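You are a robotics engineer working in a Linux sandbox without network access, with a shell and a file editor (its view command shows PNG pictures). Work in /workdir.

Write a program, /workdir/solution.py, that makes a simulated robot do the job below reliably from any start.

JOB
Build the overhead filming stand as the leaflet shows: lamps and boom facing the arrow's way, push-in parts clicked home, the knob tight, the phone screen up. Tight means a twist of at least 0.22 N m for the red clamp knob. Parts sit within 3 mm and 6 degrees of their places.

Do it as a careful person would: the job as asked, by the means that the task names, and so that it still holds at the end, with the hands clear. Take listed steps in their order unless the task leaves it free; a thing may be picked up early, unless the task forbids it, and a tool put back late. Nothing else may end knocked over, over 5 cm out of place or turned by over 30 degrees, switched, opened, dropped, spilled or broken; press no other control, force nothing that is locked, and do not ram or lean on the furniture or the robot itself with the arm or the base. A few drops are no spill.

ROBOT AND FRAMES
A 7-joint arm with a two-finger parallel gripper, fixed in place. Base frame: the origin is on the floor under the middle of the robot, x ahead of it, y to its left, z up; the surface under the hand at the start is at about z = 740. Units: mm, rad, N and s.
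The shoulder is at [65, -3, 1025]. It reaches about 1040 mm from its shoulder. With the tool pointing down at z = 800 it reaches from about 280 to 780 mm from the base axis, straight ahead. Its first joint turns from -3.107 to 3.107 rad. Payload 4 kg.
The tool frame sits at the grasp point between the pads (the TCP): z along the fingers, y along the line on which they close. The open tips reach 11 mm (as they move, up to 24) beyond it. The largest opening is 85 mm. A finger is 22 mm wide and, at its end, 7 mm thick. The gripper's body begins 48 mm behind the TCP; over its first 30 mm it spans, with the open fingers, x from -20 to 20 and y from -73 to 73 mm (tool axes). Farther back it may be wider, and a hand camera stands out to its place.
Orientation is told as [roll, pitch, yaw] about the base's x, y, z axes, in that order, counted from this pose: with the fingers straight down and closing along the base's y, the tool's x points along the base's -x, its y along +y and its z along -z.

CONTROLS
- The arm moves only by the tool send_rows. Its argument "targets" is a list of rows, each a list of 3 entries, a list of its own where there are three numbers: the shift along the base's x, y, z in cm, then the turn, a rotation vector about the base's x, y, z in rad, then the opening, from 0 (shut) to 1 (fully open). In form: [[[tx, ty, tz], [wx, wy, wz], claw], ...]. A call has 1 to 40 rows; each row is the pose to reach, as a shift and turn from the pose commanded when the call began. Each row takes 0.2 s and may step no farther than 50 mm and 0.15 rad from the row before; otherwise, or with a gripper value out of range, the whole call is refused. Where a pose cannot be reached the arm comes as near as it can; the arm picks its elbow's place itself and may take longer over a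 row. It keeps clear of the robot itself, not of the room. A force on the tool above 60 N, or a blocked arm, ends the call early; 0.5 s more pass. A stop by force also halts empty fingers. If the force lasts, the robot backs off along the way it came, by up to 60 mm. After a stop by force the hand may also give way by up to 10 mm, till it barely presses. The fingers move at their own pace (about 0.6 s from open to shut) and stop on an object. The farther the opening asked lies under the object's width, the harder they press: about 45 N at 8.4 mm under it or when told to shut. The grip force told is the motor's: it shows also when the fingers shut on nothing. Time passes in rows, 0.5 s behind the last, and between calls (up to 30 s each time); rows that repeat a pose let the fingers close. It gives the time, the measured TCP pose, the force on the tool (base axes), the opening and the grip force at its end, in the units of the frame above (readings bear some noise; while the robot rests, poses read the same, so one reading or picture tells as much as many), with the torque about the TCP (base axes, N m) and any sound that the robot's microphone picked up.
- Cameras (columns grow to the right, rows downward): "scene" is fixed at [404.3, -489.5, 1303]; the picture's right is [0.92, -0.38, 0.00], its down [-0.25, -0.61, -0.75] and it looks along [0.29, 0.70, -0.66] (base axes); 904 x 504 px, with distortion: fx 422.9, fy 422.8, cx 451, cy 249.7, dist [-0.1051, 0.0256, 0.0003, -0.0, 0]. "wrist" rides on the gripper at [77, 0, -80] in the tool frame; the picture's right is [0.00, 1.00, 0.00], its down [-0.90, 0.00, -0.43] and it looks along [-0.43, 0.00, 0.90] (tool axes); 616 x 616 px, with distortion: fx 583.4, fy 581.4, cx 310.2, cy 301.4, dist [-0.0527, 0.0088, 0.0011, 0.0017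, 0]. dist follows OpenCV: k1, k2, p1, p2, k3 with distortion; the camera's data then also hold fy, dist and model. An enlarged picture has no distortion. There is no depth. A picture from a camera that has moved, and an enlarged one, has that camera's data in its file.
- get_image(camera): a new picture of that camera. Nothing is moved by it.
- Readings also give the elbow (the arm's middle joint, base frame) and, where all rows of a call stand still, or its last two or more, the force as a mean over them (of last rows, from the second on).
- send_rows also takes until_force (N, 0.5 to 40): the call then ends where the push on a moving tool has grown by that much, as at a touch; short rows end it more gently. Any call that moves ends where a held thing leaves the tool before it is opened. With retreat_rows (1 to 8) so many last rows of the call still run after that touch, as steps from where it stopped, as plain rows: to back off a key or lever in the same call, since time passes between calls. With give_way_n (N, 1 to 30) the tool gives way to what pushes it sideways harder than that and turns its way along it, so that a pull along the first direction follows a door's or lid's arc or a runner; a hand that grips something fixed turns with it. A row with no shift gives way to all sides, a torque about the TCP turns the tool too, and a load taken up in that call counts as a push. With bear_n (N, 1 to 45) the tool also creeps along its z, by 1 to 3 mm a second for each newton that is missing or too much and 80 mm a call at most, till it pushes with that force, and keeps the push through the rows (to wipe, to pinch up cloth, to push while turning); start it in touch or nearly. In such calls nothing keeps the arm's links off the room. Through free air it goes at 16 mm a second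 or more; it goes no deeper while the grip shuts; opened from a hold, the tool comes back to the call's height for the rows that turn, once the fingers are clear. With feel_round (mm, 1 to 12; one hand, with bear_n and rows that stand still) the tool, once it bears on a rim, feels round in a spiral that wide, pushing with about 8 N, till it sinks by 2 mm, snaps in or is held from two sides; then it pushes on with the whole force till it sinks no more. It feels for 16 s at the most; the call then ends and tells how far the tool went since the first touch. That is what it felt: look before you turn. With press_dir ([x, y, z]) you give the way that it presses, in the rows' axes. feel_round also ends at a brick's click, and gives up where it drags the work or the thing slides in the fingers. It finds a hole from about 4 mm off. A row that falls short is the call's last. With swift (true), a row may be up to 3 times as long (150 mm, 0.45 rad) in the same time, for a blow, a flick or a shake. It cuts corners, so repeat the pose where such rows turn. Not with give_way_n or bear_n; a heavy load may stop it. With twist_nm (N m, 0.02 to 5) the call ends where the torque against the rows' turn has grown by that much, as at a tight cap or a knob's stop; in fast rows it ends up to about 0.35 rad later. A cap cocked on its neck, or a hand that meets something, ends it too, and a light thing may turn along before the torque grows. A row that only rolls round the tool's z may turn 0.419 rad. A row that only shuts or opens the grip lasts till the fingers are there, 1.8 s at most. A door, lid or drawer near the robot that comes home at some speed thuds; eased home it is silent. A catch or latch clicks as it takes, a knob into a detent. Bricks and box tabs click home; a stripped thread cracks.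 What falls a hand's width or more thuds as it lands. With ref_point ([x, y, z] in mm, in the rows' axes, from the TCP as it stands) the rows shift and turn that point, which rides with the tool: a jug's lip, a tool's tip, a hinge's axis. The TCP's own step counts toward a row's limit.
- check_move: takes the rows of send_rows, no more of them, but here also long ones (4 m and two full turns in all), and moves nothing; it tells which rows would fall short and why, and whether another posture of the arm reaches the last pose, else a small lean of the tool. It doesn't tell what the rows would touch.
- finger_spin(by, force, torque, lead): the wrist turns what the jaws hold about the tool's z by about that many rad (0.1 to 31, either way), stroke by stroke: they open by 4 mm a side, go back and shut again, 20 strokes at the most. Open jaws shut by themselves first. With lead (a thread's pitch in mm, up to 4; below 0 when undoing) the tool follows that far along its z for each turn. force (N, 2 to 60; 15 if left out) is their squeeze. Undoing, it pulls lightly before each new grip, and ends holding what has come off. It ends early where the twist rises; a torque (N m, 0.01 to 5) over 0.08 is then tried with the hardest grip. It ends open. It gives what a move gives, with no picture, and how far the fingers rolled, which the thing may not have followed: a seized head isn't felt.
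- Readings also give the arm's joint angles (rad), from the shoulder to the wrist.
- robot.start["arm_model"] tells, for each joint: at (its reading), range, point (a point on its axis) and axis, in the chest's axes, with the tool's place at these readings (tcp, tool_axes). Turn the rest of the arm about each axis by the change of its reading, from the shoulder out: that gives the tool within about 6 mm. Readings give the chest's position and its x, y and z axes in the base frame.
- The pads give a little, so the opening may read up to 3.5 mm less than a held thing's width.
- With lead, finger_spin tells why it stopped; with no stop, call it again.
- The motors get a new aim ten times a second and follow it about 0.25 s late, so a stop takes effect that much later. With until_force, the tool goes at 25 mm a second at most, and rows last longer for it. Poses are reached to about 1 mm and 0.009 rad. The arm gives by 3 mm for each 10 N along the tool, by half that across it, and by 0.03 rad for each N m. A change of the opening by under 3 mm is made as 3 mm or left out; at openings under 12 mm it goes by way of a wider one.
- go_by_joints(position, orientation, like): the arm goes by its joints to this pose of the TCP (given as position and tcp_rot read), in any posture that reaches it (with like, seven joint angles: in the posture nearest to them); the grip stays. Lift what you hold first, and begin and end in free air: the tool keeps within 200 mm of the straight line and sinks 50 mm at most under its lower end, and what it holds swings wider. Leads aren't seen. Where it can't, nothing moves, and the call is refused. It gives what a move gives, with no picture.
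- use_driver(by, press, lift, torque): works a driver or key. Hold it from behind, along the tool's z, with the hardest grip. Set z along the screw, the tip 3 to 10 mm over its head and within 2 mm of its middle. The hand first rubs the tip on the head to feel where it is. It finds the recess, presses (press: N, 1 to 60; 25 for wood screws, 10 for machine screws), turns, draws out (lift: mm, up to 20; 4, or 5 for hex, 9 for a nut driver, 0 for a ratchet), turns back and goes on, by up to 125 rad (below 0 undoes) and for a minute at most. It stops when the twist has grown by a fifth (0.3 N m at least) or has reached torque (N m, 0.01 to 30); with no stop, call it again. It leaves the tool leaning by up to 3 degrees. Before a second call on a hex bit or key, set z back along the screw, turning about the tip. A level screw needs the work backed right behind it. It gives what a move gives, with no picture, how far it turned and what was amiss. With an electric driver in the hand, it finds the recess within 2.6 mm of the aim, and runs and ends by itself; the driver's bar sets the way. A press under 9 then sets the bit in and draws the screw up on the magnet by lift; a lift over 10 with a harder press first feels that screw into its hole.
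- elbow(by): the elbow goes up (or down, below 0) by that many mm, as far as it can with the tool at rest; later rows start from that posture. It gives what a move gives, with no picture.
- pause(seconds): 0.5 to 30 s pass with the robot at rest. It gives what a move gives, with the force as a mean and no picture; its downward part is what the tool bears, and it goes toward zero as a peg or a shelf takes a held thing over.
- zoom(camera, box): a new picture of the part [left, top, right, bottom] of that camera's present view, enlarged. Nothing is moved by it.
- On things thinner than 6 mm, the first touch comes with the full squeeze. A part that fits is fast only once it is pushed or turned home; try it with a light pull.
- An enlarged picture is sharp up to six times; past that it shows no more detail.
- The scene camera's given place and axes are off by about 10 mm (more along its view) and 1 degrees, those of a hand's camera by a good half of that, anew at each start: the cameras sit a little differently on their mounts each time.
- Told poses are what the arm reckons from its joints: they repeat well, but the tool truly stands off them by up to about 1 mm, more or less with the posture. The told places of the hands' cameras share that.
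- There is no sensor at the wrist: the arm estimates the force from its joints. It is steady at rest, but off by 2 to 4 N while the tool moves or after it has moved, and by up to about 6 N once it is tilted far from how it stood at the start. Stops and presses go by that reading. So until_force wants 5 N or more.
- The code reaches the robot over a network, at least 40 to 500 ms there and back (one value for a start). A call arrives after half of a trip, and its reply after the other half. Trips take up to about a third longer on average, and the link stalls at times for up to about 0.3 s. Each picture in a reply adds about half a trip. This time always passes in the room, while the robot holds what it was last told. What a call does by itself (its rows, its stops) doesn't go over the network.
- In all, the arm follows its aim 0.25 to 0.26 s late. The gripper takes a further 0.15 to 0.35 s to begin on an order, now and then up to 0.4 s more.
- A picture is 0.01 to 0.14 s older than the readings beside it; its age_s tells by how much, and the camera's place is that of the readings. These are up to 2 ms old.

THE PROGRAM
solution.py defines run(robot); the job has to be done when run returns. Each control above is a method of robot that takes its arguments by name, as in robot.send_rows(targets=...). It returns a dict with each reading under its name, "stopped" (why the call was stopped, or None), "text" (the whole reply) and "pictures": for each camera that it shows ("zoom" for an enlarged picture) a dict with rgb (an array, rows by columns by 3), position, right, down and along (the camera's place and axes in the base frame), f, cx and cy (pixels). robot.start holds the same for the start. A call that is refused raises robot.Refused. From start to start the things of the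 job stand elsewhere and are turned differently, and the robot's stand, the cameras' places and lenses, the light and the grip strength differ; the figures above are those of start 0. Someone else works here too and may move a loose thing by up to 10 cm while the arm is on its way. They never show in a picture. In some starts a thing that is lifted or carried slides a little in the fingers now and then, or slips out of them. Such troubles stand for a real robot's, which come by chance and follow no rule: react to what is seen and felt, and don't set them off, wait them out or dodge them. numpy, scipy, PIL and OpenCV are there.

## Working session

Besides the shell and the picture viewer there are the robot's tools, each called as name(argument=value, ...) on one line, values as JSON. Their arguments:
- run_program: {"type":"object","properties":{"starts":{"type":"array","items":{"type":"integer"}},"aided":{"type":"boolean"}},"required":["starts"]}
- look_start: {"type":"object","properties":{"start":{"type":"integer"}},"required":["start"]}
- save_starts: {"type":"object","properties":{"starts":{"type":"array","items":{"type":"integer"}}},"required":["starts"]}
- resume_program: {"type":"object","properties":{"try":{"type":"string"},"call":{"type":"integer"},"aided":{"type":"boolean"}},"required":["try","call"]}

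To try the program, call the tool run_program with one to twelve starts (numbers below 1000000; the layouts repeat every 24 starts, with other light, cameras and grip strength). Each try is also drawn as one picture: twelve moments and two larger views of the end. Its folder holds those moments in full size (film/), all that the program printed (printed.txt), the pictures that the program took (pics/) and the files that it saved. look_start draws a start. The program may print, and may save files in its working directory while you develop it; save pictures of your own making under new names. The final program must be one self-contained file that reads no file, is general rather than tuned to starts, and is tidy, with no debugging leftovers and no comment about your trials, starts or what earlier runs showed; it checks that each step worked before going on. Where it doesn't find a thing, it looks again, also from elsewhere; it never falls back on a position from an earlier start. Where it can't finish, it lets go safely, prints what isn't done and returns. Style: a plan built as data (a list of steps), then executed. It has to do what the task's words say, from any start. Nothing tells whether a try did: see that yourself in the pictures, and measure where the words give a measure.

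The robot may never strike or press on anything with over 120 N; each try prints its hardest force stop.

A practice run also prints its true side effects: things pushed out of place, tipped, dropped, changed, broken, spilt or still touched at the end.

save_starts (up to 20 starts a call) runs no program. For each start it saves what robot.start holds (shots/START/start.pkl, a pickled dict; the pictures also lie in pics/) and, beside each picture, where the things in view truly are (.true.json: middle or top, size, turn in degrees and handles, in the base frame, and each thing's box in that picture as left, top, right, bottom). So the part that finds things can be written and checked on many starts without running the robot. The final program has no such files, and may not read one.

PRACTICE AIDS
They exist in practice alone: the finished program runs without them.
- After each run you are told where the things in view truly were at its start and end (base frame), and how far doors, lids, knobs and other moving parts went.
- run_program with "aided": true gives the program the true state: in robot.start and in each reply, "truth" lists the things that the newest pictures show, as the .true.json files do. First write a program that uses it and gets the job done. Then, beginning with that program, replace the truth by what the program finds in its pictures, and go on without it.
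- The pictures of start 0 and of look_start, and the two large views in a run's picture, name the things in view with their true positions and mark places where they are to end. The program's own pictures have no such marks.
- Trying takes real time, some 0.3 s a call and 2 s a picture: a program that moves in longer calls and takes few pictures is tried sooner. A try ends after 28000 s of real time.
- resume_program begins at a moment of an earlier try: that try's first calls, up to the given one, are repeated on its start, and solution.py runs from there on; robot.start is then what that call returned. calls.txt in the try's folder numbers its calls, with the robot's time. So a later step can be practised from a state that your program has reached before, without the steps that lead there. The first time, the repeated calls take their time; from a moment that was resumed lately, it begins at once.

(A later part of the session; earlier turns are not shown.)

```bash
cd /workdir; cat src/h_plan.py
```

```text
# ---------------------------------------------------------------- choosing grasps and ways

def round_about(count, first=0.0):
    return tuple(first + 2 * PI * k / count for k in range(count))


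@dataclass(frozen=True)
class Hold:
    """A way to take a part: the pads close on width mm at centre, with their tips bite mm beyond it.

    The tool may stand at one of the yaws, lean about the line of closing by an angle
    between the tilts, and stay higher by one of the rises. With a roll it comes from the part's side.
    """
    centre: tuple
    width: float
    bite: float
    yaws: tuple
    tilts: tuple = (0, 0)
    rises: tuple = (0,)
    cost: float = 0.0
    roll: float = 0.0

    def grip(self, yaw, tilt):
        """The tool's pose in the part's frame."""
        return (pose(self.centre) @ spin(yaw) @ pose(turn=(self.roll, 0, 0)) @ pose(turn=(0, tilt, 0)) @ DOWN
                @ pose((0, 0, self.bite - tip_reach(self.width))))


LENGTHWISE, CROSSWISE = round_about(2), round_about(2, PI / 2)
BY_HEAD, BY_SHAFT = (0, 1.8), (1.0, 2.2)
HOLDS = {
    "microphone": [Hold((0, 0, 70), 24, 10, round_about(24), BY_HEAD, (0, 4, 7))],
    "lamp": [Hold((0, 0, 78), 36, 10, LENGTHWISE, BY_HEAD, (0, 4, 7)),
             Hold((0, 0, 85), 36, 6, LENGTHWISE, BY_HEAD, (0,), 0.8),
             Hold((0, 0, 78), 22.4, 10, CROSSWISE, BY_HEAD, (0, 4, 7))],
    "column": [Hold((0, 0, 137), 34, 12, round_about(4), BY_HEAD, (0, 4, 9)),
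               Hold((0, 0, 105), 20, 9, round_about(4), BY_SHAFT, (0, 4), 0.3)],
    "boom": [Hold((x, 0, 10), 32, 7, LENGTHWISE, (0, 0.65), (0, 3), cost) for x, cost in ((0, 0), (28, 0.1), (55, 0.6))],
    "knob": [Hold((0, 0, 8), 40.6, 4.5, round_about(12, PI / 12), (0, 0), (0, 2))],
    "weight": [Hold((0, 0, 7), 38, 4.5, round_about(24), (0, 0), (0, 2))],
    "cradle": [Hold((0, 0, 14.5), 40, 6, CROSSWISE, (0, 0), (0, 2.5)),
               *(Hold((0, y, 17.5), 67, 8, CROSSWISE, (0, 0), (0, 4), 0.7) for y in (48, -48))],
    "phone": [Hold((0, y, 4), 58, 6.5, CROSSWISE, (0, 0), (0, 2, 3.5), abs(y) / 40) for y in (0, 12, -12)],
}
SPARE_HOLDS = {  # for parts that have fallen
    "microphone": [Hold((0, 0, 35), 15, 5, round_about(24), cost=0.3)],
    "lamp": [Hold((0, 0, 45), 16, 5, round_about(24), cost=0.3)],
    "boom": [Hold((122, 0, 10), 32, 5, LENGTHWISE),
             *(Hold((30, 0, 10), 20, 0, LENGTHWISE, roll=roll) for roll in CROSSWISE)],
    "cradle": [Hold((0, 0, 5), 14, 5, LENGTHWISE)],
    "phone": [Hold((0, y, 4), 58, 3, CROSSWISE) for y in (45, -45)],
}
TALL = ("microphone", "lamp", "column")
TILTS = np.arange(-24, 25) * 0.09
SIDE_ROOM = ((10, 0.0), (6, 0.15), (3.5, 0.5))  # mm beside the part as the fingers come, and what so little costs
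BACK_OFF, LIFT, HOVER = 65.0, 30.0, 40.0
PARKING = [(x, y, -BOARD_THICKNESS) for y in (-185, -235) for x in range(-360, 361, 40)]


@dataclass
class Grasp:
    """The tool's pose in a part's frame, the opening to come with, and where the part is to go.

    The pads may stand off the hold's faces by the angle skew, and their middle aside mm off the part's;
    held is the tool's pose in the part's frame once the fingers have drawn the part square.
    """
    hold: Hold
    grip: np.ndarray
    held: np.ndarray
    cost: float = 0.0
    opening: float = OPEN
    skew: float = 0.0
    aside: float = 0.0
    seat: np.ndarray = None

    @property
    def widest(self):
        return self.hold.width * np.cos(self.skew) + 22 * np.sin(self.skew)


def tilts_to_leave(part, grasp):
    """The tilts at which a grasp may put a part on the table.

    A tall part is stood up only if it stood before. One that lies the wrong way up may be left
    on an edge, leaning so far that it settles the right way up.
    """
    axis, angles = grasp.held[:3, 1], [0]
    if part.kind in TALL:
        angles = [PI / 2, -PI / 2] + [0] * bool(part.pose[2, 2] > 0.99 and not grasp.skew)
    elif part.kind == "weight":
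        angles = [0, PI]
    elif grasp.hold.roll:
        axis, angles = np.array([1, 0, 0]), [0.75, -0.75]
    elif part.pose[2, 2] < 0.5:
        angles = [0, 1.17, -1.17]
    return [pose(turn=angle * axis) for angle in angles]


def backed(T, by):
    return T @ pose((0, 0, -by))


def shortfall(value, wanted):
    """A cost that is 0 from the wanted value up, 1 at nothing, and without end below."""
    return np.inf if value < 0 else max(0.0, 1 - value / wanted) ** 2


class Planner:
    """Finds tool poses that the arm reaches and that keep the hand clear."""

    def __init__(self, arm, bench):
        self.arm, self.bench = arm, bench

    def strain(self, poses):
        """The cost of being near the end of the arm's reach or of the wrist's turn."""
        spare = min(self.arm.spare(T) for T in poses)
        return shortfall(spare + 2, 26) + 0.3 * shortfall(PI - abs(self.arm.roll(poses[0])), 0.3)

    def crowding(self, poses, gap, part):
        """The cost of the hand's nearness to things other than the part."""
        hand = hand_shape(round(gap))
        fixed = min(clearance(hand, T, self.bench.obstacles(part), 2) for T in poses)
        if fixed < 0.5:
            return np.inf
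        return 2 * shortfall(min(clearance(hand, T, self.bench.delicate(part), 18) for T in poses) - 0.5, 17.5)

    def neat_grasps(self, part):
        """Grasps that hold a part squarely, as fitting it asks."""
        rise = part.pose[2, :3]
        for hold in HOLDS[part.kind]:
            tilts = TILTS[(np.abs(TILTS) >= hold.tilts[0]) & (np.abs(TILTS) <= hold.tilts[1])]
            for yaw, tilt, up in itertools.product(hold.yaws, tilts, hold.rises):
                grip = hold.grip(yaw, tilt)
                grip = shifted(grip, up * (rise - (rise @ grip[:3, 1]) * grip[:3, 1]))
                cost = hold.cost + abs(tilt + 0.18 * (part.kind in TALL)) + 0.06 * up
                end_hidden = part.kind in TALL and 0.15 < tilt < 1.15
                yield Grasp(hold, grip, grip, cost + 0.7 * end_hidden)

    def rough_grasps(self, part, count, dice):
        """Grasps eased from random ones, which do to get a part out of a tight spot or to turn it over."""
        holds, seeds = HOLDS[part.kind] + SPARE_HOLDS.get(part.kind, []), []
        for hold in dice.choice(holds, 1000 * count):
            square = hold.grip(dice.choice(hold.yaws), dice.uniform(-PI, PI))
            tool, tilts = part.pose @ square, tilts_to_leave(part, Grasp(hold, square, square))
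            if tool[2, 2] < -0.5 and abs(tool[2, 1]) < 0.45 and min((T @ square)[2, 2] for T in tilts) < -0.1:
                step = dice.normal(0, (4, 4, 4, 16, 4, 8)) * dice.random()
                grasp_at, lacks = self.easing(part, hold, square)
                openings = sorted({round(min(OPEN, hold.width + more)) for more in (12, 26, 50)})
                seeds.append((length(lacks(step, openings[0])), step, openings, grasp_at, lacks))
            if len(seeds) == 60 * count:
                break
        for _, step, openings, grasp_at, lacks in sorted(seeds, key=lambda seed: seed[0])[:count]:
            for opening in openings:
                step = step + least_squares(lambda more: lacks(step + more, opening), np.zeros(6),
                                            x_scale=4.0, max_nfev=50, ftol=0.002).x
                yield grasp_at(step, opening)[0]

    def easing(self, part, hold, square):
        """Two functions of a step away from a square grasp and an opening: the grasp with its bite, and the room it lacks."""
        across, tip, own = square[:3, 1], tip_reach(hold.width), [(part.shape, part.pose)]
        offsets = (part.shape.skin - hold.centre) @ across
        faces = [part.shape.skin[np.abs(offsets - side * hold.width / 2) < 0.7] for side in (1, -1)]
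        fixed, sheet = self.bench.obstacles(part), apply(self.bench.leaflet, LEAFLET.skin[LEAFLET.skin[:, 2] > -1])

        def grasp_at(step, opening):
            grip = square @ nudged(np.eye(4), step / [1, 1, 1, 50, 50, 50], (0, 0, tip - hold.bite))
            pad, turn = apply(grip, (0, 0, tip - 8)), swing(grip[:3, 1], across)
            aside, skew = (hold.centre - pad) @ across, length(turn) + 1e-6
            sides = [apply(inverse(grip), face) for face in faces]
            bite = min(np.minimum(11 - np.abs(side[:, 0]), tip - side[:, 2]).max(initial=-50) for side in sides)
            cost = hold.cost + 0.5 + 2 * skew + 0.03 * abs(aside) + shortfall(bite - 2.5, 7)
            cost += shortfall((opening - hold.width) / 2 + 5 - abs(aside), 5)
            return Grasp(hold, grip, shifted(turned(grip, turn, pad), aside * across), cost, opening, skew, aside), bite

        def lacks(step, opening):
            grasp, bite = grasp_at(step, opening)
            tool, hand, shut = part.pose @ grasp.grip, hand_shape(opening), hand_shape(round(hold.width + 10))
            way = [*((hand, backed(tool, back)) for back in np.linspace(0, BACK_OFF, 4)), (shut, shifted(tool, LIFT * UP))]
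            steepness = -max(tool[2, 2], min((T @ grasp.held)[2, 2] for T in tilts_to_leave(part, grasp)))
            margins = [bite - 3, 40 * (steepness - 0.28), 30 * (0.65 - grasp.skew),
                       (opening - hold.width) / 2 + 5 - abs(grasp.aside),
                       clearance(shut, part.pose @ grasp.held, own, 4) - 1.5,
                       *(clearance(hand, T, own, 5) - 2 for _, T in way[:-1])]
            for body, T in way:
                margins += [self.arm.spare(T) + 1, clearance(body, T, fixed, 3) - 0.5,
                            distances(apply(inverse(T), sheet), body, 2).min()]
            margins = np.array(margins)
            return np.r_[0.5 * (2 - margins).clip(0) + 2 * (0.5 - margins).clip(0),
                         grasp.skew, 0.015 * grasp.aside, 0.07 * max(0, 10 - bite)]

        return grasp_at, lacks

    def taking(self, part, grasp):
        """The cost of the room at the part, with the best opening for it."""
        tool, best = part.pose @ grasp.grip, (np.inf, OPEN)
        way = [backed(tool, back) for back in np.linspace(0, BACK_OFF, 4)]
        closed = self.crowding([tool, shifted(tool, LIFT * UP)], grasp.hold.width, part)
        gaps = [(grasp.opening, 0)] if grasp.skew else [(grasp.hold.width + 2 * side, cost) for side, cost in SIDE_ROOM]
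        for gap, cost in ((min(OPEN, gap), cost) for gap, cost in gaps):
            if closed + cost < closed + best[0]:
                if all(clearance(hand_shape(round(gap)), T, [(part.shape, part.pose)], 3) > 2.5 - (grasp.skew > 0) for T in way):
                    best = min(best, (cost + self.crowding(way, gap, part), gap))
        return best[0] + closed, best[1]

    def placing(self, part, grasp, seats, depth, sink):
        """The cost of the best of the seats for a grasp, and that seat."""
        ways = [[shifted(seat @ grasp.held, up * UP) for up in (sink, depth + HOVER)] for seat in seats]
        ways = [[*way, backed(way[0], BACK_OFF)] for way in ways]
        strains = [self.strain(way) + 0.01 * length(turn_between(part.pose, seat)) + 0.6 * (1 - abs(seat[2, 2]))
                   + abs(seat[:2, 2] @ unit(seat[:2, 3])) for way, seat in zip(ways, seats)]
        best = np.inf, None
        for k in np.argsort(strains):
            if strains[k] < best[0]:
                cost = strains[k] + self.crowding(ways[k], grasp.hold.width + 10, part)
                cost += self.crowding(ways[k][:1], grasp.hold.width, part)
                best = (cost, seats[k]) if cost < best[0] else best
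        return best

    def best(self, part, grasps, seats, depth=0.0, sink=0.0, most=np.inf):
        """The best of the grasps, if one costs under most; seats gives the places that a grasp may bring the part to."""
        grasps, best = [grasp for grasp in grasps if (part.pose @ grasp.grip)[2, 2] < -0.25], None
        for grasp in grasps:
            tool = part.pose @ grasp.grip
            grasp.cost += 0.3 * (1 + tool[2, 2]) + self.strain([tool, backed(tool, BACK_OFF), shifted(tool, LIFT * UP)])
        for grasp in sorted(grasps, key=lambda grasp: grasp.cost):
            if grasp.cost >= most:
                break
            cost, grasp.opening = self.taking(part, grasp)
            grasp.cost += cost
            if grasp.cost < most:
                cost, grasp.seat = self.placing(part, grasp, seats(grasp), depth, sink)
                grasp.cost += cost
                best, most = (grasp, grasp.cost) if grasp.cost < most else (best, most)
        return best

    def grasp(self, part, seats, depth=0.0, sink=0.0, most=np.inf):
        """The best neat grasp that brings a part to one of the seats."""
        return self.best(part, self.neat_grasps(part), lambda grasp: seats, depth, sink, most)

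    def parking(self, part, most=np.inf):
        """The best grasp that brings a part to an open spot."""
        spots, dice = self.open_spots(part), np.random.default_rng(int(self.arm.reading["t"]))
        tries = 4 if most == np.inf else int(most > 2)
        for grasps in (self.rough_grasps(part, 10, dice) if k else self.neat_grasps(part) for k in range(1 + tries)):
            grasp = self.best(part, grasps, lambda grasp: self.rests(part, grasp, spots), most=most)
            if grasp:
                return grasp

    def open_spots(self, part):
        """The two most open spots on the table in front of the board."""
        taken = np.vstack([apply(T, other.corners) for other, T in self.bench.others(part)])[:, :2]

        def cost(spot):
            room = np.linalg.norm(taken - spot[:2], axis=1).min() - part.shape.radius
            return 9 * shortfall(room, 70) + abs(length(spot[:2]) - 480) / 200 + length(spot - part.middle) / 1000

        return sorted(apply(self.bench.board, PARKING), key=cost)[:2]

    def rests(self, part, grasp, spots):
        """The poses in which a grasp can leave a part at the spots, with room on the table for it to settle."""
        bench, seats = self.bench, []
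        tilts = [T for T in tilts_to_leave(part, grasp) if (T @ grasp.held)[2, 2] < -0.25]
        for spot, tilt, yaw in itertools.product(spots, tilts, round_about(12, heading(bench.board[:3, 0]))):
            T = spin(yaw) @ tilt
            corners = apply(T, part.shape.corners)
            shift = spot - np.r_[apply(T, part.shape.middle)[:2], corners[:, 2].min()]
            settled = spot - 2 * part.shape.radius * T[:3, 2] * (T[2, 2] > 0.1)
            if bench.over([settled], TABLE, -140)[0] and not bench.over(corners + shift, BOARD, 8).any():
                seats.append(shifted(T, shift))
        return seats

    def touch(self, point):
        """The pose in which the shut fingers touch a point from above."""
        poses = [leaning(point + tip_reach(0) * UP, (0, 0, 0), yaw) for yaw in round_about(12)]
        return min(poses, key=lambda T: self.strain([T]) + self.crowding([shifted(T, 3 * UP)], 0, None)
                   + 0.1 * length(turn_between(T, self.arm.aim)))

    def vantage(self, target, distance, aside, slant, but=None):
        """A pose with a free view of the target, as near as may be to the wanted bearing and slant."""
        changes = itertools.product(np.arange(-8, 9) * 0.25, np.arange(-8, 8) * 0.08, (0, 50))
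        for turn, tip, farther in sorted(changes, key=lambda c: abs(c[0]) + 2.5 * abs(c[1]) + c[2] / 150):
            T = viewing(target, distance + farther, heading(target) + aside + turn, slant + tip)
            if self.arm.spare(T) > 10 and clearance(hand_shape(round(OPEN)), T, self.bench.obstacles(), 35) >= 35:
                eye = apply(T, CAMERA[:3, 3])
                above = target + 25 * unit(eye - target)
                if not any(shape.hides(apply(inverse(U), eye), apply(inverse(U), [above]))[0]
                           for shape, U in self.bench.things(but) if but):
                    return T
        raise Trouble("no place to look from")

    def raised(self, T, height):
        """T at a height, drawn in or out as far as the arm's reach asks."""
        out = unit(T[:3, 3] * [1, 1, 0])
        poses = (shifted(T, max(0, height - T[2, 3]) * UP + by * out) for by in sorted(range(-300, 200, 15), key=abs))
        return next((U for U in poses if self.arm.spare(U) > min(8, self.arm.spare(T) - 1)), None)

    def room(self, poses):
        """The least room that the hand, and the part in it, have at the poses."""
        arm, obstacles = self.arm, self.bench.obstacles(self.arm.load)
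        bodies = [(hand_shape(round(max(arm.gap, arm.opening))), np.eye(4))]
        bodies += [(arm.load.shape, inverse(arm.grip))] if arm.load else []
        least = 25.0
        for T, (shape, place) in itertools.product(poses, bodies):
            least = clearance(shape, T @ place, obstacles, least) if least > 0 else least
        return least

    def reaches(self, poses):
        """Whether the poses are in reach, or no farther out of it than the arm already stands."""
        least = min(0, self.arm.spare(self.arm.aim)) - 3
        return all(self.arm.spare(T) > least for T in poses)

    def arch(self, start, goal):
        """The best way up, across and down, or None."""
        best = np.inf, None
        lowest = max(start[2, 3], goal[2, 3])
        for height in (0, *np.arange(lowest, max(lowest + 1, 1260), 40)):
            a, b = self.raised(start, height), self.raised(goal, height)
            if a is None or b is None or height / 2000 > best[0]:
                continue
            up, down = between(start, a, step=30), between(b, goal, step=30)
            across = between(a, b, self.arm.turns_to([start, *up, *between(a, b), *down]))
            poses = [*up, *across, *down] if height else across
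            if self.reaches(poses):
                cost = max(height, lowest) / 2000 + 2 * shortfall(self.room(across), 25)
                cost += shortfall(self.room([*up, *down]), 12)
                best = (cost, poses) if cost < best[0] else best
        return best[1]

    def route(self, goal):
        """Poses that take the hand to the goal.

        Into tight spots it moves along its own axis, and out of them the same way or else sideways.
        """
        start = self.arm.aim
        ways = [-start[:3, 2], *(spin(angle)[:3, 0] for angle in round_about(8, heading(-start[:3, 3])))]
        for way, (out, back) in itertools.product(ways, sorted(itertools.product((0, 80, 160), repeat=2), key=sum)):
            leaving = [shifted(start, by * way) for by in range(20, out + 1, 20)]
            coming = [backed(goal, by) for by in range(back - 20, -1, -20)]
            if (out or way is ways[0]) and self.room(leaving + coming) > 0 and self.reaches(leaving + coming):
                poses = self.arch(shifted(start, out * way), backed(goal, back))
                if poses:
                    return leaving + poses + coming
        raise Trouble("no free way")

    def head_for(self, goal):
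        """Moves to a pose; tells whether the arm got there."""
        return any(self.arm.follow(self.route(goal)) for _ in range(3))

    def go(self, goal):
        if not self.head_for(goal):
            raise Trouble("the arm fell short of a pose")
```

```bash
cd /workdir; cat src/i_scout.py
```

```text
# ---------------------------------------------------------------- looking

FOOT_VIEWS = [(0.6, 0.85), (1.6, 0.05), (PI, 0.15), (-1.6, 0.75), (-0.5, 0.4)]
SURVEY = [(330, 90, -0.6, 0.5), (170, 110, -0.5, 0.4), (10, 110, -0.3, 0.4), (-150, 110, -0.9, 0.45),
          (-300, 110, -0.2, 0.5), (-330, -120, -0.3, 0.3), (-150, -150, -0.9, 0.3), (40, -150, -0.4, 0.15),
          (260, -120, -0.9, 0.4)]
WIDE_SURVEY = [(480, 0, -0.3, 0.5), (360, 280, -0.3, 0.7), (100, 200, -1.2, 0.6), (0, 220, 0.9, 0.7),
               (-100, 220, -0.3, 0.7), (-280, 300, -0.3, 0.7), (-450, 250, -0.3, 0.6), (-520, 0, -0.3, 0.5)]
NEAR_SURVEY = [(-450, -300, -0.3, 0.3), (-280, -300, -1.2, 0.2), (-100, -290, -1.4, 0.1), (100, -290, 1.4, 0.1),
               (280, -300, 1.2, 0.2), (450, -300, -0.3, 0.3)]
KIT_SHAPE = Shape(FOOT.solids + BOARD.solids, 3.0)
ALL_YAWS = np.radians(np.arange(0, 360, 3))


def visit(arm, goal):
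    """Moves high above the table, before anything is known of what stands on it."""
    return any(arm.follow(between(arm.aim, goal, arm.turns_to(between(arm.aim, goal)))) for _ in range(2))


def foot_guesses(arm):
    """Rough poses of the foot: from the fixed camera, then from the wrist camera all round the robot."""
    yield spot_foot(View(arm.robot.start["pictures"]["scene"]), (0, 0), 800, 6.0, ALL_YAWS, 420)[0]
    found = []
    for bearing in np.radians(np.arange(120, -121, -30)):
        target = apply(spin(bearing), (560, 0, TABLE_HEIGHT))
        visit(arm, viewing(target, 480, bearing - 0.3, 0.5))
        found.append(spot_foot(arm.look(), target, 200, 4.0, ALL_YAWS, 110))
    yield from (T for T, _ in sorted(found, key=second, reverse=True)[:3])


def find_foot(arm):
    """The foot's pose and close views of it, which also tell how the wrist camera sits on its mount."""
    arm.unwind()
    visit(arm, shifted(arm.aim, max(0, 1040 - arm.aim[2, 3]) * UP))
    for foot in foot_guesses(arm):
        out = heading(foot[:3, 3])
        visit(arm, viewing(apply(foot, (0, 0, 20)), 420, out + 0.6, 0.55))
        foot, share = fit_foot(arm.look(), foot, 90)
        if share > 0.35:
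            views = []
            for aside, slant in FOOT_VIEWS:
                visit(arm, viewing(apply(foot, (0, 0, 20)), 370 if slant < 0.6 else 430, out + aside, slant))
                views.append(arm.look(apply(foot, FOOT.corners), 15))
            return guess_mount([fit_foot(view, foot, 40)[0] for view in views], views, arm.mount), views
    raise Trouble("the foot was not found")


class Scout:
    """Keeps the bench's model up to date by looking."""

    def __init__(self, arm):
        foot, close = find_foot(arm)
        self.arm, self.bench = arm, Bench(foot)
        self.planner = Planner(arm, self.bench)
        views = self.tour(SURVEY)
        self.bench.board = self.bench.foot.pose = calibrate(KIT_SHAPE, foot, close + views, arm.mount)
        self.bench.fit_leaflet(views)
        self.survey(views)

    def glance(self, target, distance, aside, slant, part=None):
        self.planner.head_for(self.planner.vantage(target, distance, aside, slant, part))
        return self.arm.look()

    def tour(self, stops):
        return [self.glance(apply(self.bench.board, (x, y, 20)), 450, aside, slant) for x, y, aside, slant in stops]

    def survey(self, views):
        """Searches views of the board for the missing parts, then the table behind it and in front of it."""
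        self.bench.search(views, RESTS[:1], GOOD_MERIT)
        for stops in (WIDE_SURVEY, NEAR_SURVEY):
            if self.bench.missing():
                self.bench.search(views + self.tour(stops))
        note("survey", self.bench)

    def seek(self, place=None, perches=None):
        """Looks for the missing parts round a place, then on the stand's perches, then everywhere."""
        bench, views = self.bench, []
        if place is not None:
            x, y, _ = apply(inverse(bench.board), place)
            views = self.tour([(x + dx, min(y + dy, 220), aside, 0.5) for dx, dy, aside in
                               ((60, 40, -1.2), (-60, 40, -0.3), (-60, -60, -1.0), (60, -60, 0.5))])
            bench.review(views)
            bench.search(views, RESTS[:2], GOOD_MERIT)
            note("seek", bench)
        if bench.missing() and perches:
            above = [self.glance(np.mean(perches, 0), 380, aside, 0.55) for aside in (-1.4, -0.4, 0.6)]
            bench.search(above, RESTS, GOOD_MERIT, perches)
            note("perch", bench)
        if bench.missing():
            views += self.tour(SURVEY)
            bench.review(views)
            self.survey(views)

    def locate(self, part):
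        """Fits a loose part anew from two sides and tells if it is there; seeks it or its neighbours if they are gone."""
        place = part.middle
        views = [self.glance(place, 380, aside, 0.6, part) for aside in (-1.4, -0.25)]
        T, worth = self.bench.settle(part, part.pose, views)
        note("locate", part, T, worth, views)
        part.pose = T if worth > LEAST_MERIT else None
        lost = len(self.bench.missing()) - (part.pose is None)
        self.bench.review(views)
        if len(self.bench.missing()) > lost:
            self.seek(place)
        return part.pose is T

    def inspect(self, part, seat):
        """Fits a part near a seat from two sides, and with it the stand; gives its pose, or None if it is not there."""
        bench, slack = self.bench, (np.eye(3), (2, 2, 3, 0.03, 0.03, 0.1))
        yaws = (0, PI / 18, -PI / 18) if part.kind == "knob" else (0,)
        for sides, slant in (((-1.4, -0.25), 0.8), ((-0.8, 0.6), 0.6)):
            views = [self.glance(apply(seat, part.shape.middle), 300, aside, slant, part) for aside in sides]
            T, worth = max((bench.refit(part, seat @ pose((0, 0, up), (0, 0, yaw)), views, (3, *FINE), slack)
                            for up in (0, 4) for yaw in yaws), key=second)
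            note("inspect", part, T, worth, views)
            if worth > LEAST_MERIT:
                break
        if part.kind == "lamp":
            T = max(T, T @ spin(PI), key=lambda U: bench.yellowness(part, U, views))
        for other in bench.parts:
            if other.fitted and other is not part and other.kind in ("boom", "cradle"):
                U, good = bench.refit(other, other.pose, views, (3, *FINE), (np.eye(3), (1.5, 1.5, 0.7, 0.02, 0.02, 0.02)))
                note("stand", other, U, good, views)
                other.pose = U if good > LEAST_MERIT else other.pose
        return T if worth > LEAST_MERIT else None
```

```bash
cd /workdir; cat src/j_job.py
```

```text
# ---------------------------------------------------------------- the job

@dataclass(frozen=True)
class Step:
    """Puts a part at a seat in the frame of an earlier step's part.

    The part goes depth mm in. The hand leaves it short mm above the seat, and finish names what takes it home.
    """
    name: str
    kind: str
    host: str
    seat: tuple
    depth: float
    finish: str = None
    short: float = 0.0


PLAN = [
    Step("microphone", "microphone", "foot", (-40, -43, 13), 12, "press"),
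    Step("left lamp", "lamp", "foot", (44, 45, 13), 12, "press"),
    Step("right lamp", "lamp", "foot", (44, -45, 13), 12, "press"),
    Step("column", "column", "foot", (8, 0, 12), 28, "press"),
    Step("boom", "boom", "column", (0, 0, 141), 26),
    Step("knob", "knob", "column", (0, 0, 161), 6.5, "screw", 5.5),
    Step("lower weight", "weight", "boom", (PIN, 0, 20), 34),
    Step("upper weight", "weight", "boom", (PIN, 0, 34), 20),
    Step("cradle", "cradle", "boom", (SLOT, 0, 8), 12, "press", 4.5),
    Step("phone", "phone", "cradle", (0, 0, 17), 6.5),
]
ATTEMPTS = 5
AWKWARD = 1.3
TOPS = {"microphone": 84, "lamp": 92, "column": 167.5, "knob": 14, "cradle": 17}
PUSHES = (13, 17, 21, 25, 29, 33, 38)
THREAD_LEAD = 1.25 / (2 * PI)
SNUG, TIGHT = 0.15, 0.32
STRONG_DOUBT = 1.3
PRELOAD = 4.5


def alike(kind, seat):
    """The poses that are as right for a part as its seat."""
    return [seat @ spin(angle) for angle in round_about(FOLDS[kind] or 12)]


def misfit(kind, seat, T):
    """How far a part's pose is off its seat: sideways and upwards in mm, and in rad."""
    D = inverse(seat) @ T
    yaw = wrap(FOLDS[kind] * heading(D[:3, 0])) / max(FOLDS[kind], 1)
    return length(D[:2, 3]), D[2, 3], float(np.hypot(yaw, length(swing(UP, D[:3, 2]))))


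class Builder:
    """Carries out steps. stand holds the parts that are at their seats, by their steps' names."""

    def __init__(self, scout):
        self.scout, self.arm, self.bench, self.planner = scout, scout.arm, scout.bench, scout.planner
        self.stand = {"foot": self.bench.foot}
        self.checked, self.parked = {}, set()
        self.grasp = None

    def seat(self, step):
        return self.stand[step.host].pose @ pose(step.seat)

    def perches(self, step):
        """Places round a seat and above it where a part that slips on its way in may come to rest."""
        return [apply(self.seat(step), (x, y, z)) for x, y in rect(TILE, TILE) for z in np.arange(0, step.depth + 8, 6)]

    # ------------------------------------------------------------ taking and leaving

    def close_on(self, part, grasp):
        """Looks once more from close by, then closes the fingers on a part."""
        arm, self.grasp = self.arm, grasp
        arm.opening = grasp.opening
        self.planner.go(backed(part.pose @ grasp.grip, BACK_OFF))
        view = arm.look()
        T, worth = self.bench.refit(part, part.pose, [view], FINE[:-1], (np.eye(3), (1, 1, 0.5, 0.01, 0.01, 0.03)))
        note("before grasp", part, T, worth, [view])
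        if worth < 0.8 * LEAST_MERIT:
            raise Trouble(f"the {part.kind} is not where it was")
        part.pose = T
        if arm.line(part.pose @ grasp.grip, until_force=10):
            raise Trouble("the hand met something")
        arm.open_to(0)
        if not grasp.hold.width - 4 < arm.gap < max(grasp.widest, grasp.hold.width) + 2.5 + 15 * grasp.skew:
            raise Trouble(f"the fingers closed to {arm.gap} mm on the {part.kind}")
        arm.load, arm.width, arm.grip = part, grasp.hold.width, grasp.held

    def take(self, part, grasp):
        self.close_on(part, grasp)
        self.arm.line(shifted(self.arm.aim, LIFT * UP))

    def measure(self, host=None, doubt=1.07):
        """Fits the held part and its host in one picture; tells if that worked.

        The part is taken to have slid in the fingers, or to have swung in them, only if that fits
        the picture better; for a swing, by the factor doubt.
        """
        arm, bench, part = self.arm, self.bench, self.arm.load
        view = arm.look(apply(arm.aim @ inverse(arm.grip), part.shape.corners), 22)
        tool = view.hand[0][1]

        def best(guesses, reaches, slide, swing):
            slack = tool[:3, :3], (slide, 0.7, slide, 0.01, swing, 0.015)
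            return max((bench.refit(part, guess, [view], reaches, slack) for guess in guesses), key=second)

        part.pose = tool @ inverse(arm.grip)
        T, worth = best([part.pose], FINE, 1, 0.015)
        slid = best([shifted(T, by * unit(tool[:3, 2] - UP)) for by in range(-4, 21, 4)], (4, 3, *FINE), 4, 0.015)
        T, worth = slid if slid[1] > 1.07 * worth else (T, worth)
        swung = best([turned(T, by * tool[:3, 1], tool[:3, 3]) for by in (0, 0.12, -0.12, 0.3, -0.3)], (4, 3, *FINE), 3, 0.15)
        end_hidden = part.kind in TALL and part.shape.hides(apply(inverse(T), view.pose[:3, 3]), 8.2 * np.c_[disc(2, 8), np.ones(8)]).all()
        T, worth = swung if swung[1] > (STRONG_DOUBT if end_hidden else doubt) * worth else (T, worth)
        note("in hand", part, T, worth, [view])
        if worth < 0.7 * LEAST_MERIT:
            return False
        part.pose, arm.grip = T, inverse(T) @ tool
        if host:
            T, worth = bench.refit(host, host.pose, [view], FINE, (np.eye(3), (1, 1, 0.3, 0.001, 0.001, 0.004)))
            note("host", host, T, worth, [view])
            share, seen = agreement(host.shape, T, [view], bench.things(host))
            host.pose = T if share > 0.55 and seen > 45 else host.pose
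        return True

    def let_go(self, wider=14.0):
        arm = self.arm
        arm.load.pose, arm.load = arm.tool @ inverse(arm.grip), None
        arm.open_to(arm.gap + wider)
        arm.line(backed(arm.aim, BACK_OFF))

    def set_down(self, seat):
        """Puts the held part down on the table. The cradle's wide ends need the fingers well out of their way."""
        arm = self.arm
        self.planner.go(shifted(seat @ arm.grip, HOVER * UP))
        if not self.grasp.skew:
            self.measure()
        if not arm.line(shifted(seat @ arm.grip, 6 * UP), until_force=7):
            arm.line(shifted(seat @ arm.grip, -4 * UP), step=3, until_force=6)
        self.let_go(OPEN if arm.load.kind == "cradle" else 14)

    def park(self, part, most=np.inf):
        """Moves a part to an open spot, if that costs less than most."""
        grasp = self.planner.parking(part, most)
        note("park", part.kind, grasp)
        if grasp:
            self.take(part, grasp)
            self.set_down(grasp.seat)
            self.parked.add(part)
        return grasp

    # ------------------------------------------------------------ looking ahead

    def later_cost(self, part, steps):
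        """What taking a part will cost once the steps before its own have made the stand bigger."""
        future = copy.copy(self.bench)
        last = max(k for k, step in enumerate(steps) if step.kind == part.kind)
        gone = {step.kind for step in steps[:last]} - {part.kind}
        future.parts = [other for other in self.bench.parts if other.fitted or other.kind not in gone]
        poses = {name: other.pose for name, other in self.stand.items()}
        for step in steps[:last]:
            poses[step.name] = poses[step.host] @ pose(step.seat)
            future.parts.append(Part(step.kind, poses[step.name], True))
        step = steps[last]
        seats = alike(part.kind, poses[step.host] @ pose(step.seat))
        grasp = Planner(self.arm, future).grasp(part, seats, step.depth, step.short, 3 * AWKWARD)
        return grasp.cost if grasp else np.inf

    def clear_ahead(self, steps):
        """Parks the parts that the growing stand would keep the hand from."""
        later = {step.kind for step in steps} - {*TALL, steps[0].kind}
        for part in self.bench.loose():
            if part.kind not in later or part.pose is None:
                continue
            if part in self.checked and length(self.checked[part] - part.middle) < 6:
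                continue
            cost = self.later_cost(part, steps)
            note("ahead", part.kind, cost)
            if cost > AWKWARD and self.planner.parking(part, cost - 0.5):
                while part.pose is not None and not self.scout.locate(part):
                    pass
                if part.pose is None:
                    continue
                cost = self.later_cost(part, steps)
                if cost > AWKWARD:
                    self.park(part, min(cost - 0.5, 2 * AWKWARD))
                    continue
            if cost <= AWKWARD:
                self.checked[part] = part.middle

    # ------------------------------------------------------------ putting a part in

    def choose(self, step):
        """A part for the step and a grasp that takes it to its seat, after parking it if need be."""
        for _ in range(6):
            if not self.bench.loose(step.kind):
                self.scout.seek(None, self.perches(step))
            if not self.bench.loose(step.kind):
                raise Trouble(f"no {step.kind} was found")
            if not all(part.pose is not None and self.scout.locate(part) for part in self.bench.loose(step.kind)):
                continue
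            choices = [(part, self.planner.grasp(part, alike(step.kind, self.seat(step)), step.depth, step.short))
                       for part in self.bench.loose(step.kind)]
            part, grasp = min(choices, key=lambda choice: choice[1].cost if choice[1] else np.inf)
            note("grasp", grasp)
            if not grasp:
                if not any(self.park(part) for part, _ in choices):
                    break
            elif grasp.cost < 2 * AWKWARD or part in self.parked or not self.park(part, grasp.cost - AWKWARD):
                turn = inverse(self.seat(step)) @ grasp.seat
                part.pose, grasp.grip, grasp.held = part.pose @ inverse(turn), turn @ grasp.grip, turn @ grasp.held
                return part, grasp
        raise Trouble(f"no way to take the {step.kind}")

    def insert(self, step):
        """Lines the held part up over its seat and slides it in.

        If it stays on the rim the hand feels for the hole, unless it holds the part so far out that this would tip it.
        """
        arm, part, host = self.arm, self.arm.load, self.stand[step.host]

        def above(height):
            return shifted(self.seat(step) @ arm.grip, height * UP)

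        def height():
            return arm.tool[2, 3] - above(0)[2, 3]

        pressed = step.finish == "press"
        rim = step.short + (max(3, (step.depth - step.short) / 2) if pressed else 3)
        over = above(step.depth + HOVER)
        self.planner.go(over if step.host == "foot" else over @ pose((0, 35, 0)))
        for spiral in (4, 5, 7):
            if not self.measure(host):
                raise Trouble(f"the {step.kind} is not seen in the hand")
            arm.line(above(step.depth + HOVER))
            arm.line(above(step.depth + 4), until_force=7)
            self.measure(host, STRONG_DOUBT)
            arm.line(above(step.depth + 2), until_force=7)
            arm.line(above(step.short - 2), step=5, until_force=7)
            note("lowered", height())
            if height() > rim and length(self.grasp.hold.centre[:2]) < 20:
                arm.bear(12, 5, feel_round=spiral)
                arm.line(arm.tool)
                note("felt", height())
            self.measure(host, STRONG_DOUBT)
            aside, up, turn = misfit(step.kind, self.seat(step), part.pose)
            note("misfit", aside, up, turn)
            if -6 < up < rim + 0.5 and aside < 2 + 6 * pressed and turn < 0.1 + 0.1 * pressed:
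                return
            arm.line(shifted(arm.aim, (step.depth - height() + HOVER) * UP))
        raise Trouble(f"the {step.kind} did not go in")

    def push(self, part, way=-UP):
        """Pushes on a part's top with the shut finger tips, harder and harder until something clicks."""
        arm, snaps = self.arm, self.arm.snaps
        touch = self.planner.touch(apply(part.pose, (0, 0, TOPS[part.kind])))
        way = unit(way - SPLAY * unit(touch[:3, 3] * [1, 1, 0]))
        arm.open_to(0)
        self.planner.go(shifted(touch, 25 * UP))
        arm.look()
        arm.line(shifted(touch, 5 * UP), until_force=7)
        arm.line(shifted(touch, -7 * UP), step=4, until_force=7)
        for force in PUSHES:
            if arm.snaps == snaps:
                arm.bear(force, 12, way)
                note("pressed", force, arm.tool[2, 3] - touch[2, 3], arm.snaps, arm.pops)
        arm.line(shifted(arm.aim, (touch[2, 3] + 40 - arm.aim[2, 3]) * UP))
        arm.open_to(OPEN)

    def clicked(self):
        """Whether all the push-in parts of the stand are home."""
        return self.arm.snaps - self.arm.pops >= sum(step.finish == "press" for step in PLAN if step.name in self.stand)

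    def secure(self):
        """Pushes the column home again if work on the boom has levered it out."""
        if not self.clicked() and "column" in self.stand:
            self.push(self.stand.get("knob", self.stand["column"]))
        return self.clicked()

    def press(self, step, part):
        """Clicks a part home. On the boom the push slants towards the column, to spare that some of the leverage."""
        if not self.clicked():
            self.push(part, -UP - 0.2 * (step.host == "boom") * self.seat(step)[:3, 0])
        if not self.secure():
            self.stand.pop(step.name).fitted = False
            raise Trouble(f"the {part.kind} did not click")

    def roll(self, angle, axis, sink=0.0, stride=0.09, **options):
        """Turns the tool about an upright axis while it sinks."""
        start, count = self.arm.aim, int(abs(angle) / stride) + 1
        return self.arm.send([shifted(turned(start, angle * u * UP, axis), -sink * u * UP)
                              for u in np.arange(1, count + 1) / count], **options)

    def stroke(self, axis, level, home, at_ease):
        """Turns the gripped knob on till it is tight or the wrist's turn is used up; gives the tool's new level.

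        The hand leans on the knob, or the twist would work the column out of its socket. As a stop by torque
        takes that push away, the last turns go in short steps, with the twist read after each.
        """
        arm, twists, stopped = self.arm, [0, 0], True
        while arm.reading["joint angles"][6] > -2.2 and min(twists[-2:]) < TIGHT + 0.04 and len(twists) < 40:
            if stopped:
                arm.line(shifted(arm.aim, (level - PRELOAD - arm.aim[2, 3]) * UP))
            free = min(PI, arm.reading["joint angles"][6] + 2.3, (level - home - 1) / THREAD_LEAD)
            if max(twists[-2:]) > SNUG:
                stopped = self.roll(-0.04, axis, stride=0.015)
            else:
                sink = np.clip(level - home, 0, THREAD_LEAD * max(free, 0.2))
                stopped = self.roll(-max(free, 0.2), axis, sink, **({"twist_nm": 0.45} if free > 0.2 else {}))
                level -= sink
            twists.append(arm.twist - at_ease)
        note("twists", np.round(twists[2:], 2), arm.reading["wrist_force"][2])
        return level

    def screw(self, step, part):
        """Turns the knob down stroke by stroke.

        The torque reading wanders while the arm moves, but its fall as the fingers open is the true twist.
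        """
        arm, seat = self.arm, self.seat(step)
        if not arm.load:
            grasp = self.planner.grasp(part, [part.pose], 0)
            if not grasp:
                raise Trouble("no way to take the knob")
            self.close_on(part, grasp)
        arm.load, axis, level, at_ease = None, seat[:3, 3], arm.tool[2, 3], [arm.twist]
        for _ in range(20):
            level = self.stroke(axis, level, (seat @ arm.grip)[2, 3], np.median(at_ease))
            if abs(arm.gap - arm.width) > 4:
                break
            held = arm.twist
            arm.open_to(arm.width + 12)
            at_ease.append(arm.twist)
            note("stroke", held - arm.twist, arm.pops, arm.tool[:3, 3] - (seat @ arm.grip)[:3, 3], arm.reading["wrist_force"], arm.gap)
            if held - arm.twist > TIGHT:
                arm.line(backed(arm.aim, BACK_OFF))
                return
            arm.line(shifted(arm.aim, np.r_[axis[:2], level] - arm.aim[:3, 3]))
            self.roll(np.round((1.5 - arm.reading["joint angles"][6]) / (PI / 6)) * PI / 6, axis, stride=0.3)
            arm.open_to(0)
        raise Trouble("the knob did not get tight")

    # ------------------------------------------------------------ a whole step

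    def confirm(self, step, part, slack=0.0):
        """Looks whether a part sits at its seat. If it does not, it counts as loose again."""
        seat = self.seat(step)
        if not FOLDS[step.kind] and part.pose is not None:
            seat = seat @ spin(heading((inverse(seat) @ part.pose)[:3, 0]))
        part.pose = T = self.scout.inspect(part, seat)
        if T is not None:
            aside, up, turn = misfit(step.kind, self.seat(step), T)
            note("result", aside, up, turn)
        part.fitted = T is not None and aside < 2.5 and abs(up) < 2.5 + slack and turn < 0.09
        if part.fitted:
            part.pose = T if slack or step.kind in ("boom", "cradle") else halfway(T, seat)
            self.stand[step.name] = part
        else:
            self.stand.pop(step.name, None)
        return part.fitted

    def perform(self, steps):
        step = steps[0]
        if step.name not in self.stand:
            self.clear_ahead(steps)
            part, grasp = self.choose(step)
            self.take(part, grasp)
            self.insert(step)
            self.stand[step.name], part.fitted = part, True
            if step.finish != "screw":
                self.let_go()
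        part = self.stand[step.name]
        if step.finish:
            getattr(self, step.finish)(step, part)
        if not self.secure():
            raise Trouble("the column is not home")
        if not self.confirm(step, part):
            raise Trouble(f"the {step.name} is not in its place")

    def recover(self, step):
        """Frees the hand after a trouble, and looks what has become of the part."""
        arm, place = self.arm, self.arm.tool[:3, 3]
        part = arm.load or self.stand.get(step.name)
        arm.width = 0
        arm.send([arm.aim] * 4)
        if arm.load and not part.fitted and arm.gap > 4:
            arm.width = arm.gap
            arm.line(shifted(arm.aim, (step.depth + LIFT) * UP), until_force=15)
            self.grasp.held = arm.grip
            seat = self.planner.placing(part, self.grasp, self.planner.rests(part, self.grasp, self.planner.open_spots(part)), 0, 0)[1]
            if seat is None:
                raise Trouble(f"no place to put the {part.kind} down")
            return self.set_down(seat)
        arm.load = None
        if arm.opening < arm.gap + 5:
            arm.open_to(arm.gap + 14)
        arm.line(backed(arm.aim, BACK_OFF), until_force=15)
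        arm.open_to(OPEN)
        if part and not part.fitted:
            part.pose = None
        part = part or next((lost for lost in self.bench.missing() if lost.kind == step.kind), None)
        if part and part.kind == step.kind:
            self.confirm(step, part, step.short + 2)
        if self.bench.missing():
            self.scout.seek(place, self.perches(step))

    def attempt(self, action, *arguments):
        try:
            action(*arguments)
            return True
        except (Trouble, ValueError, cv2.error, self.arm.robot.Refused) as trouble:
            print(f"trouble: {trouble}")
            note("why", "" if isinstance(trouble, Trouble) else _tb.format_exc())
            return False

    def build(self, steps):
        """Works through the steps; gives those that are not done."""
        for k, step in enumerate(steps):
            note("STEP", PLAN.index(step))
            for _ in range(ATTEMPTS):
                if self.attempt(self.perform, steps[k:]):
                    break
                if not any(self.attempt(self.recover, step) for _ in range(3)):
                    return steps[k:]
            else:
                return steps[k:]
        return []

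    def withdraw(self):
        """Sets down what the hand may still hold, right where it is, and takes the hand away."""
        arm = self.arm
        if arm.load:
            arm.width = 0
            arm.line(shifted(arm.aim, -300 * UP), until_force=7)
            self.let_go()
        arm.open_to(OPEN)
        self.planner.go(self.planner.vantage(apply(self.bench.foot.pose, (0, 0, 100)), 450, -0.3, 0.5))


def run(robot):
    left = PLAN
    try:
        builder = Builder(Scout(Arm(robot)))
        left = builder.build(PLAN)
        builder.withdraw()
    except (Trouble, robot.Refused) as trouble:
        print(f"trouble: {trouble}")
    print("not done: " + ", ".join(step.name for step in left) if left else "the stand is built")
```

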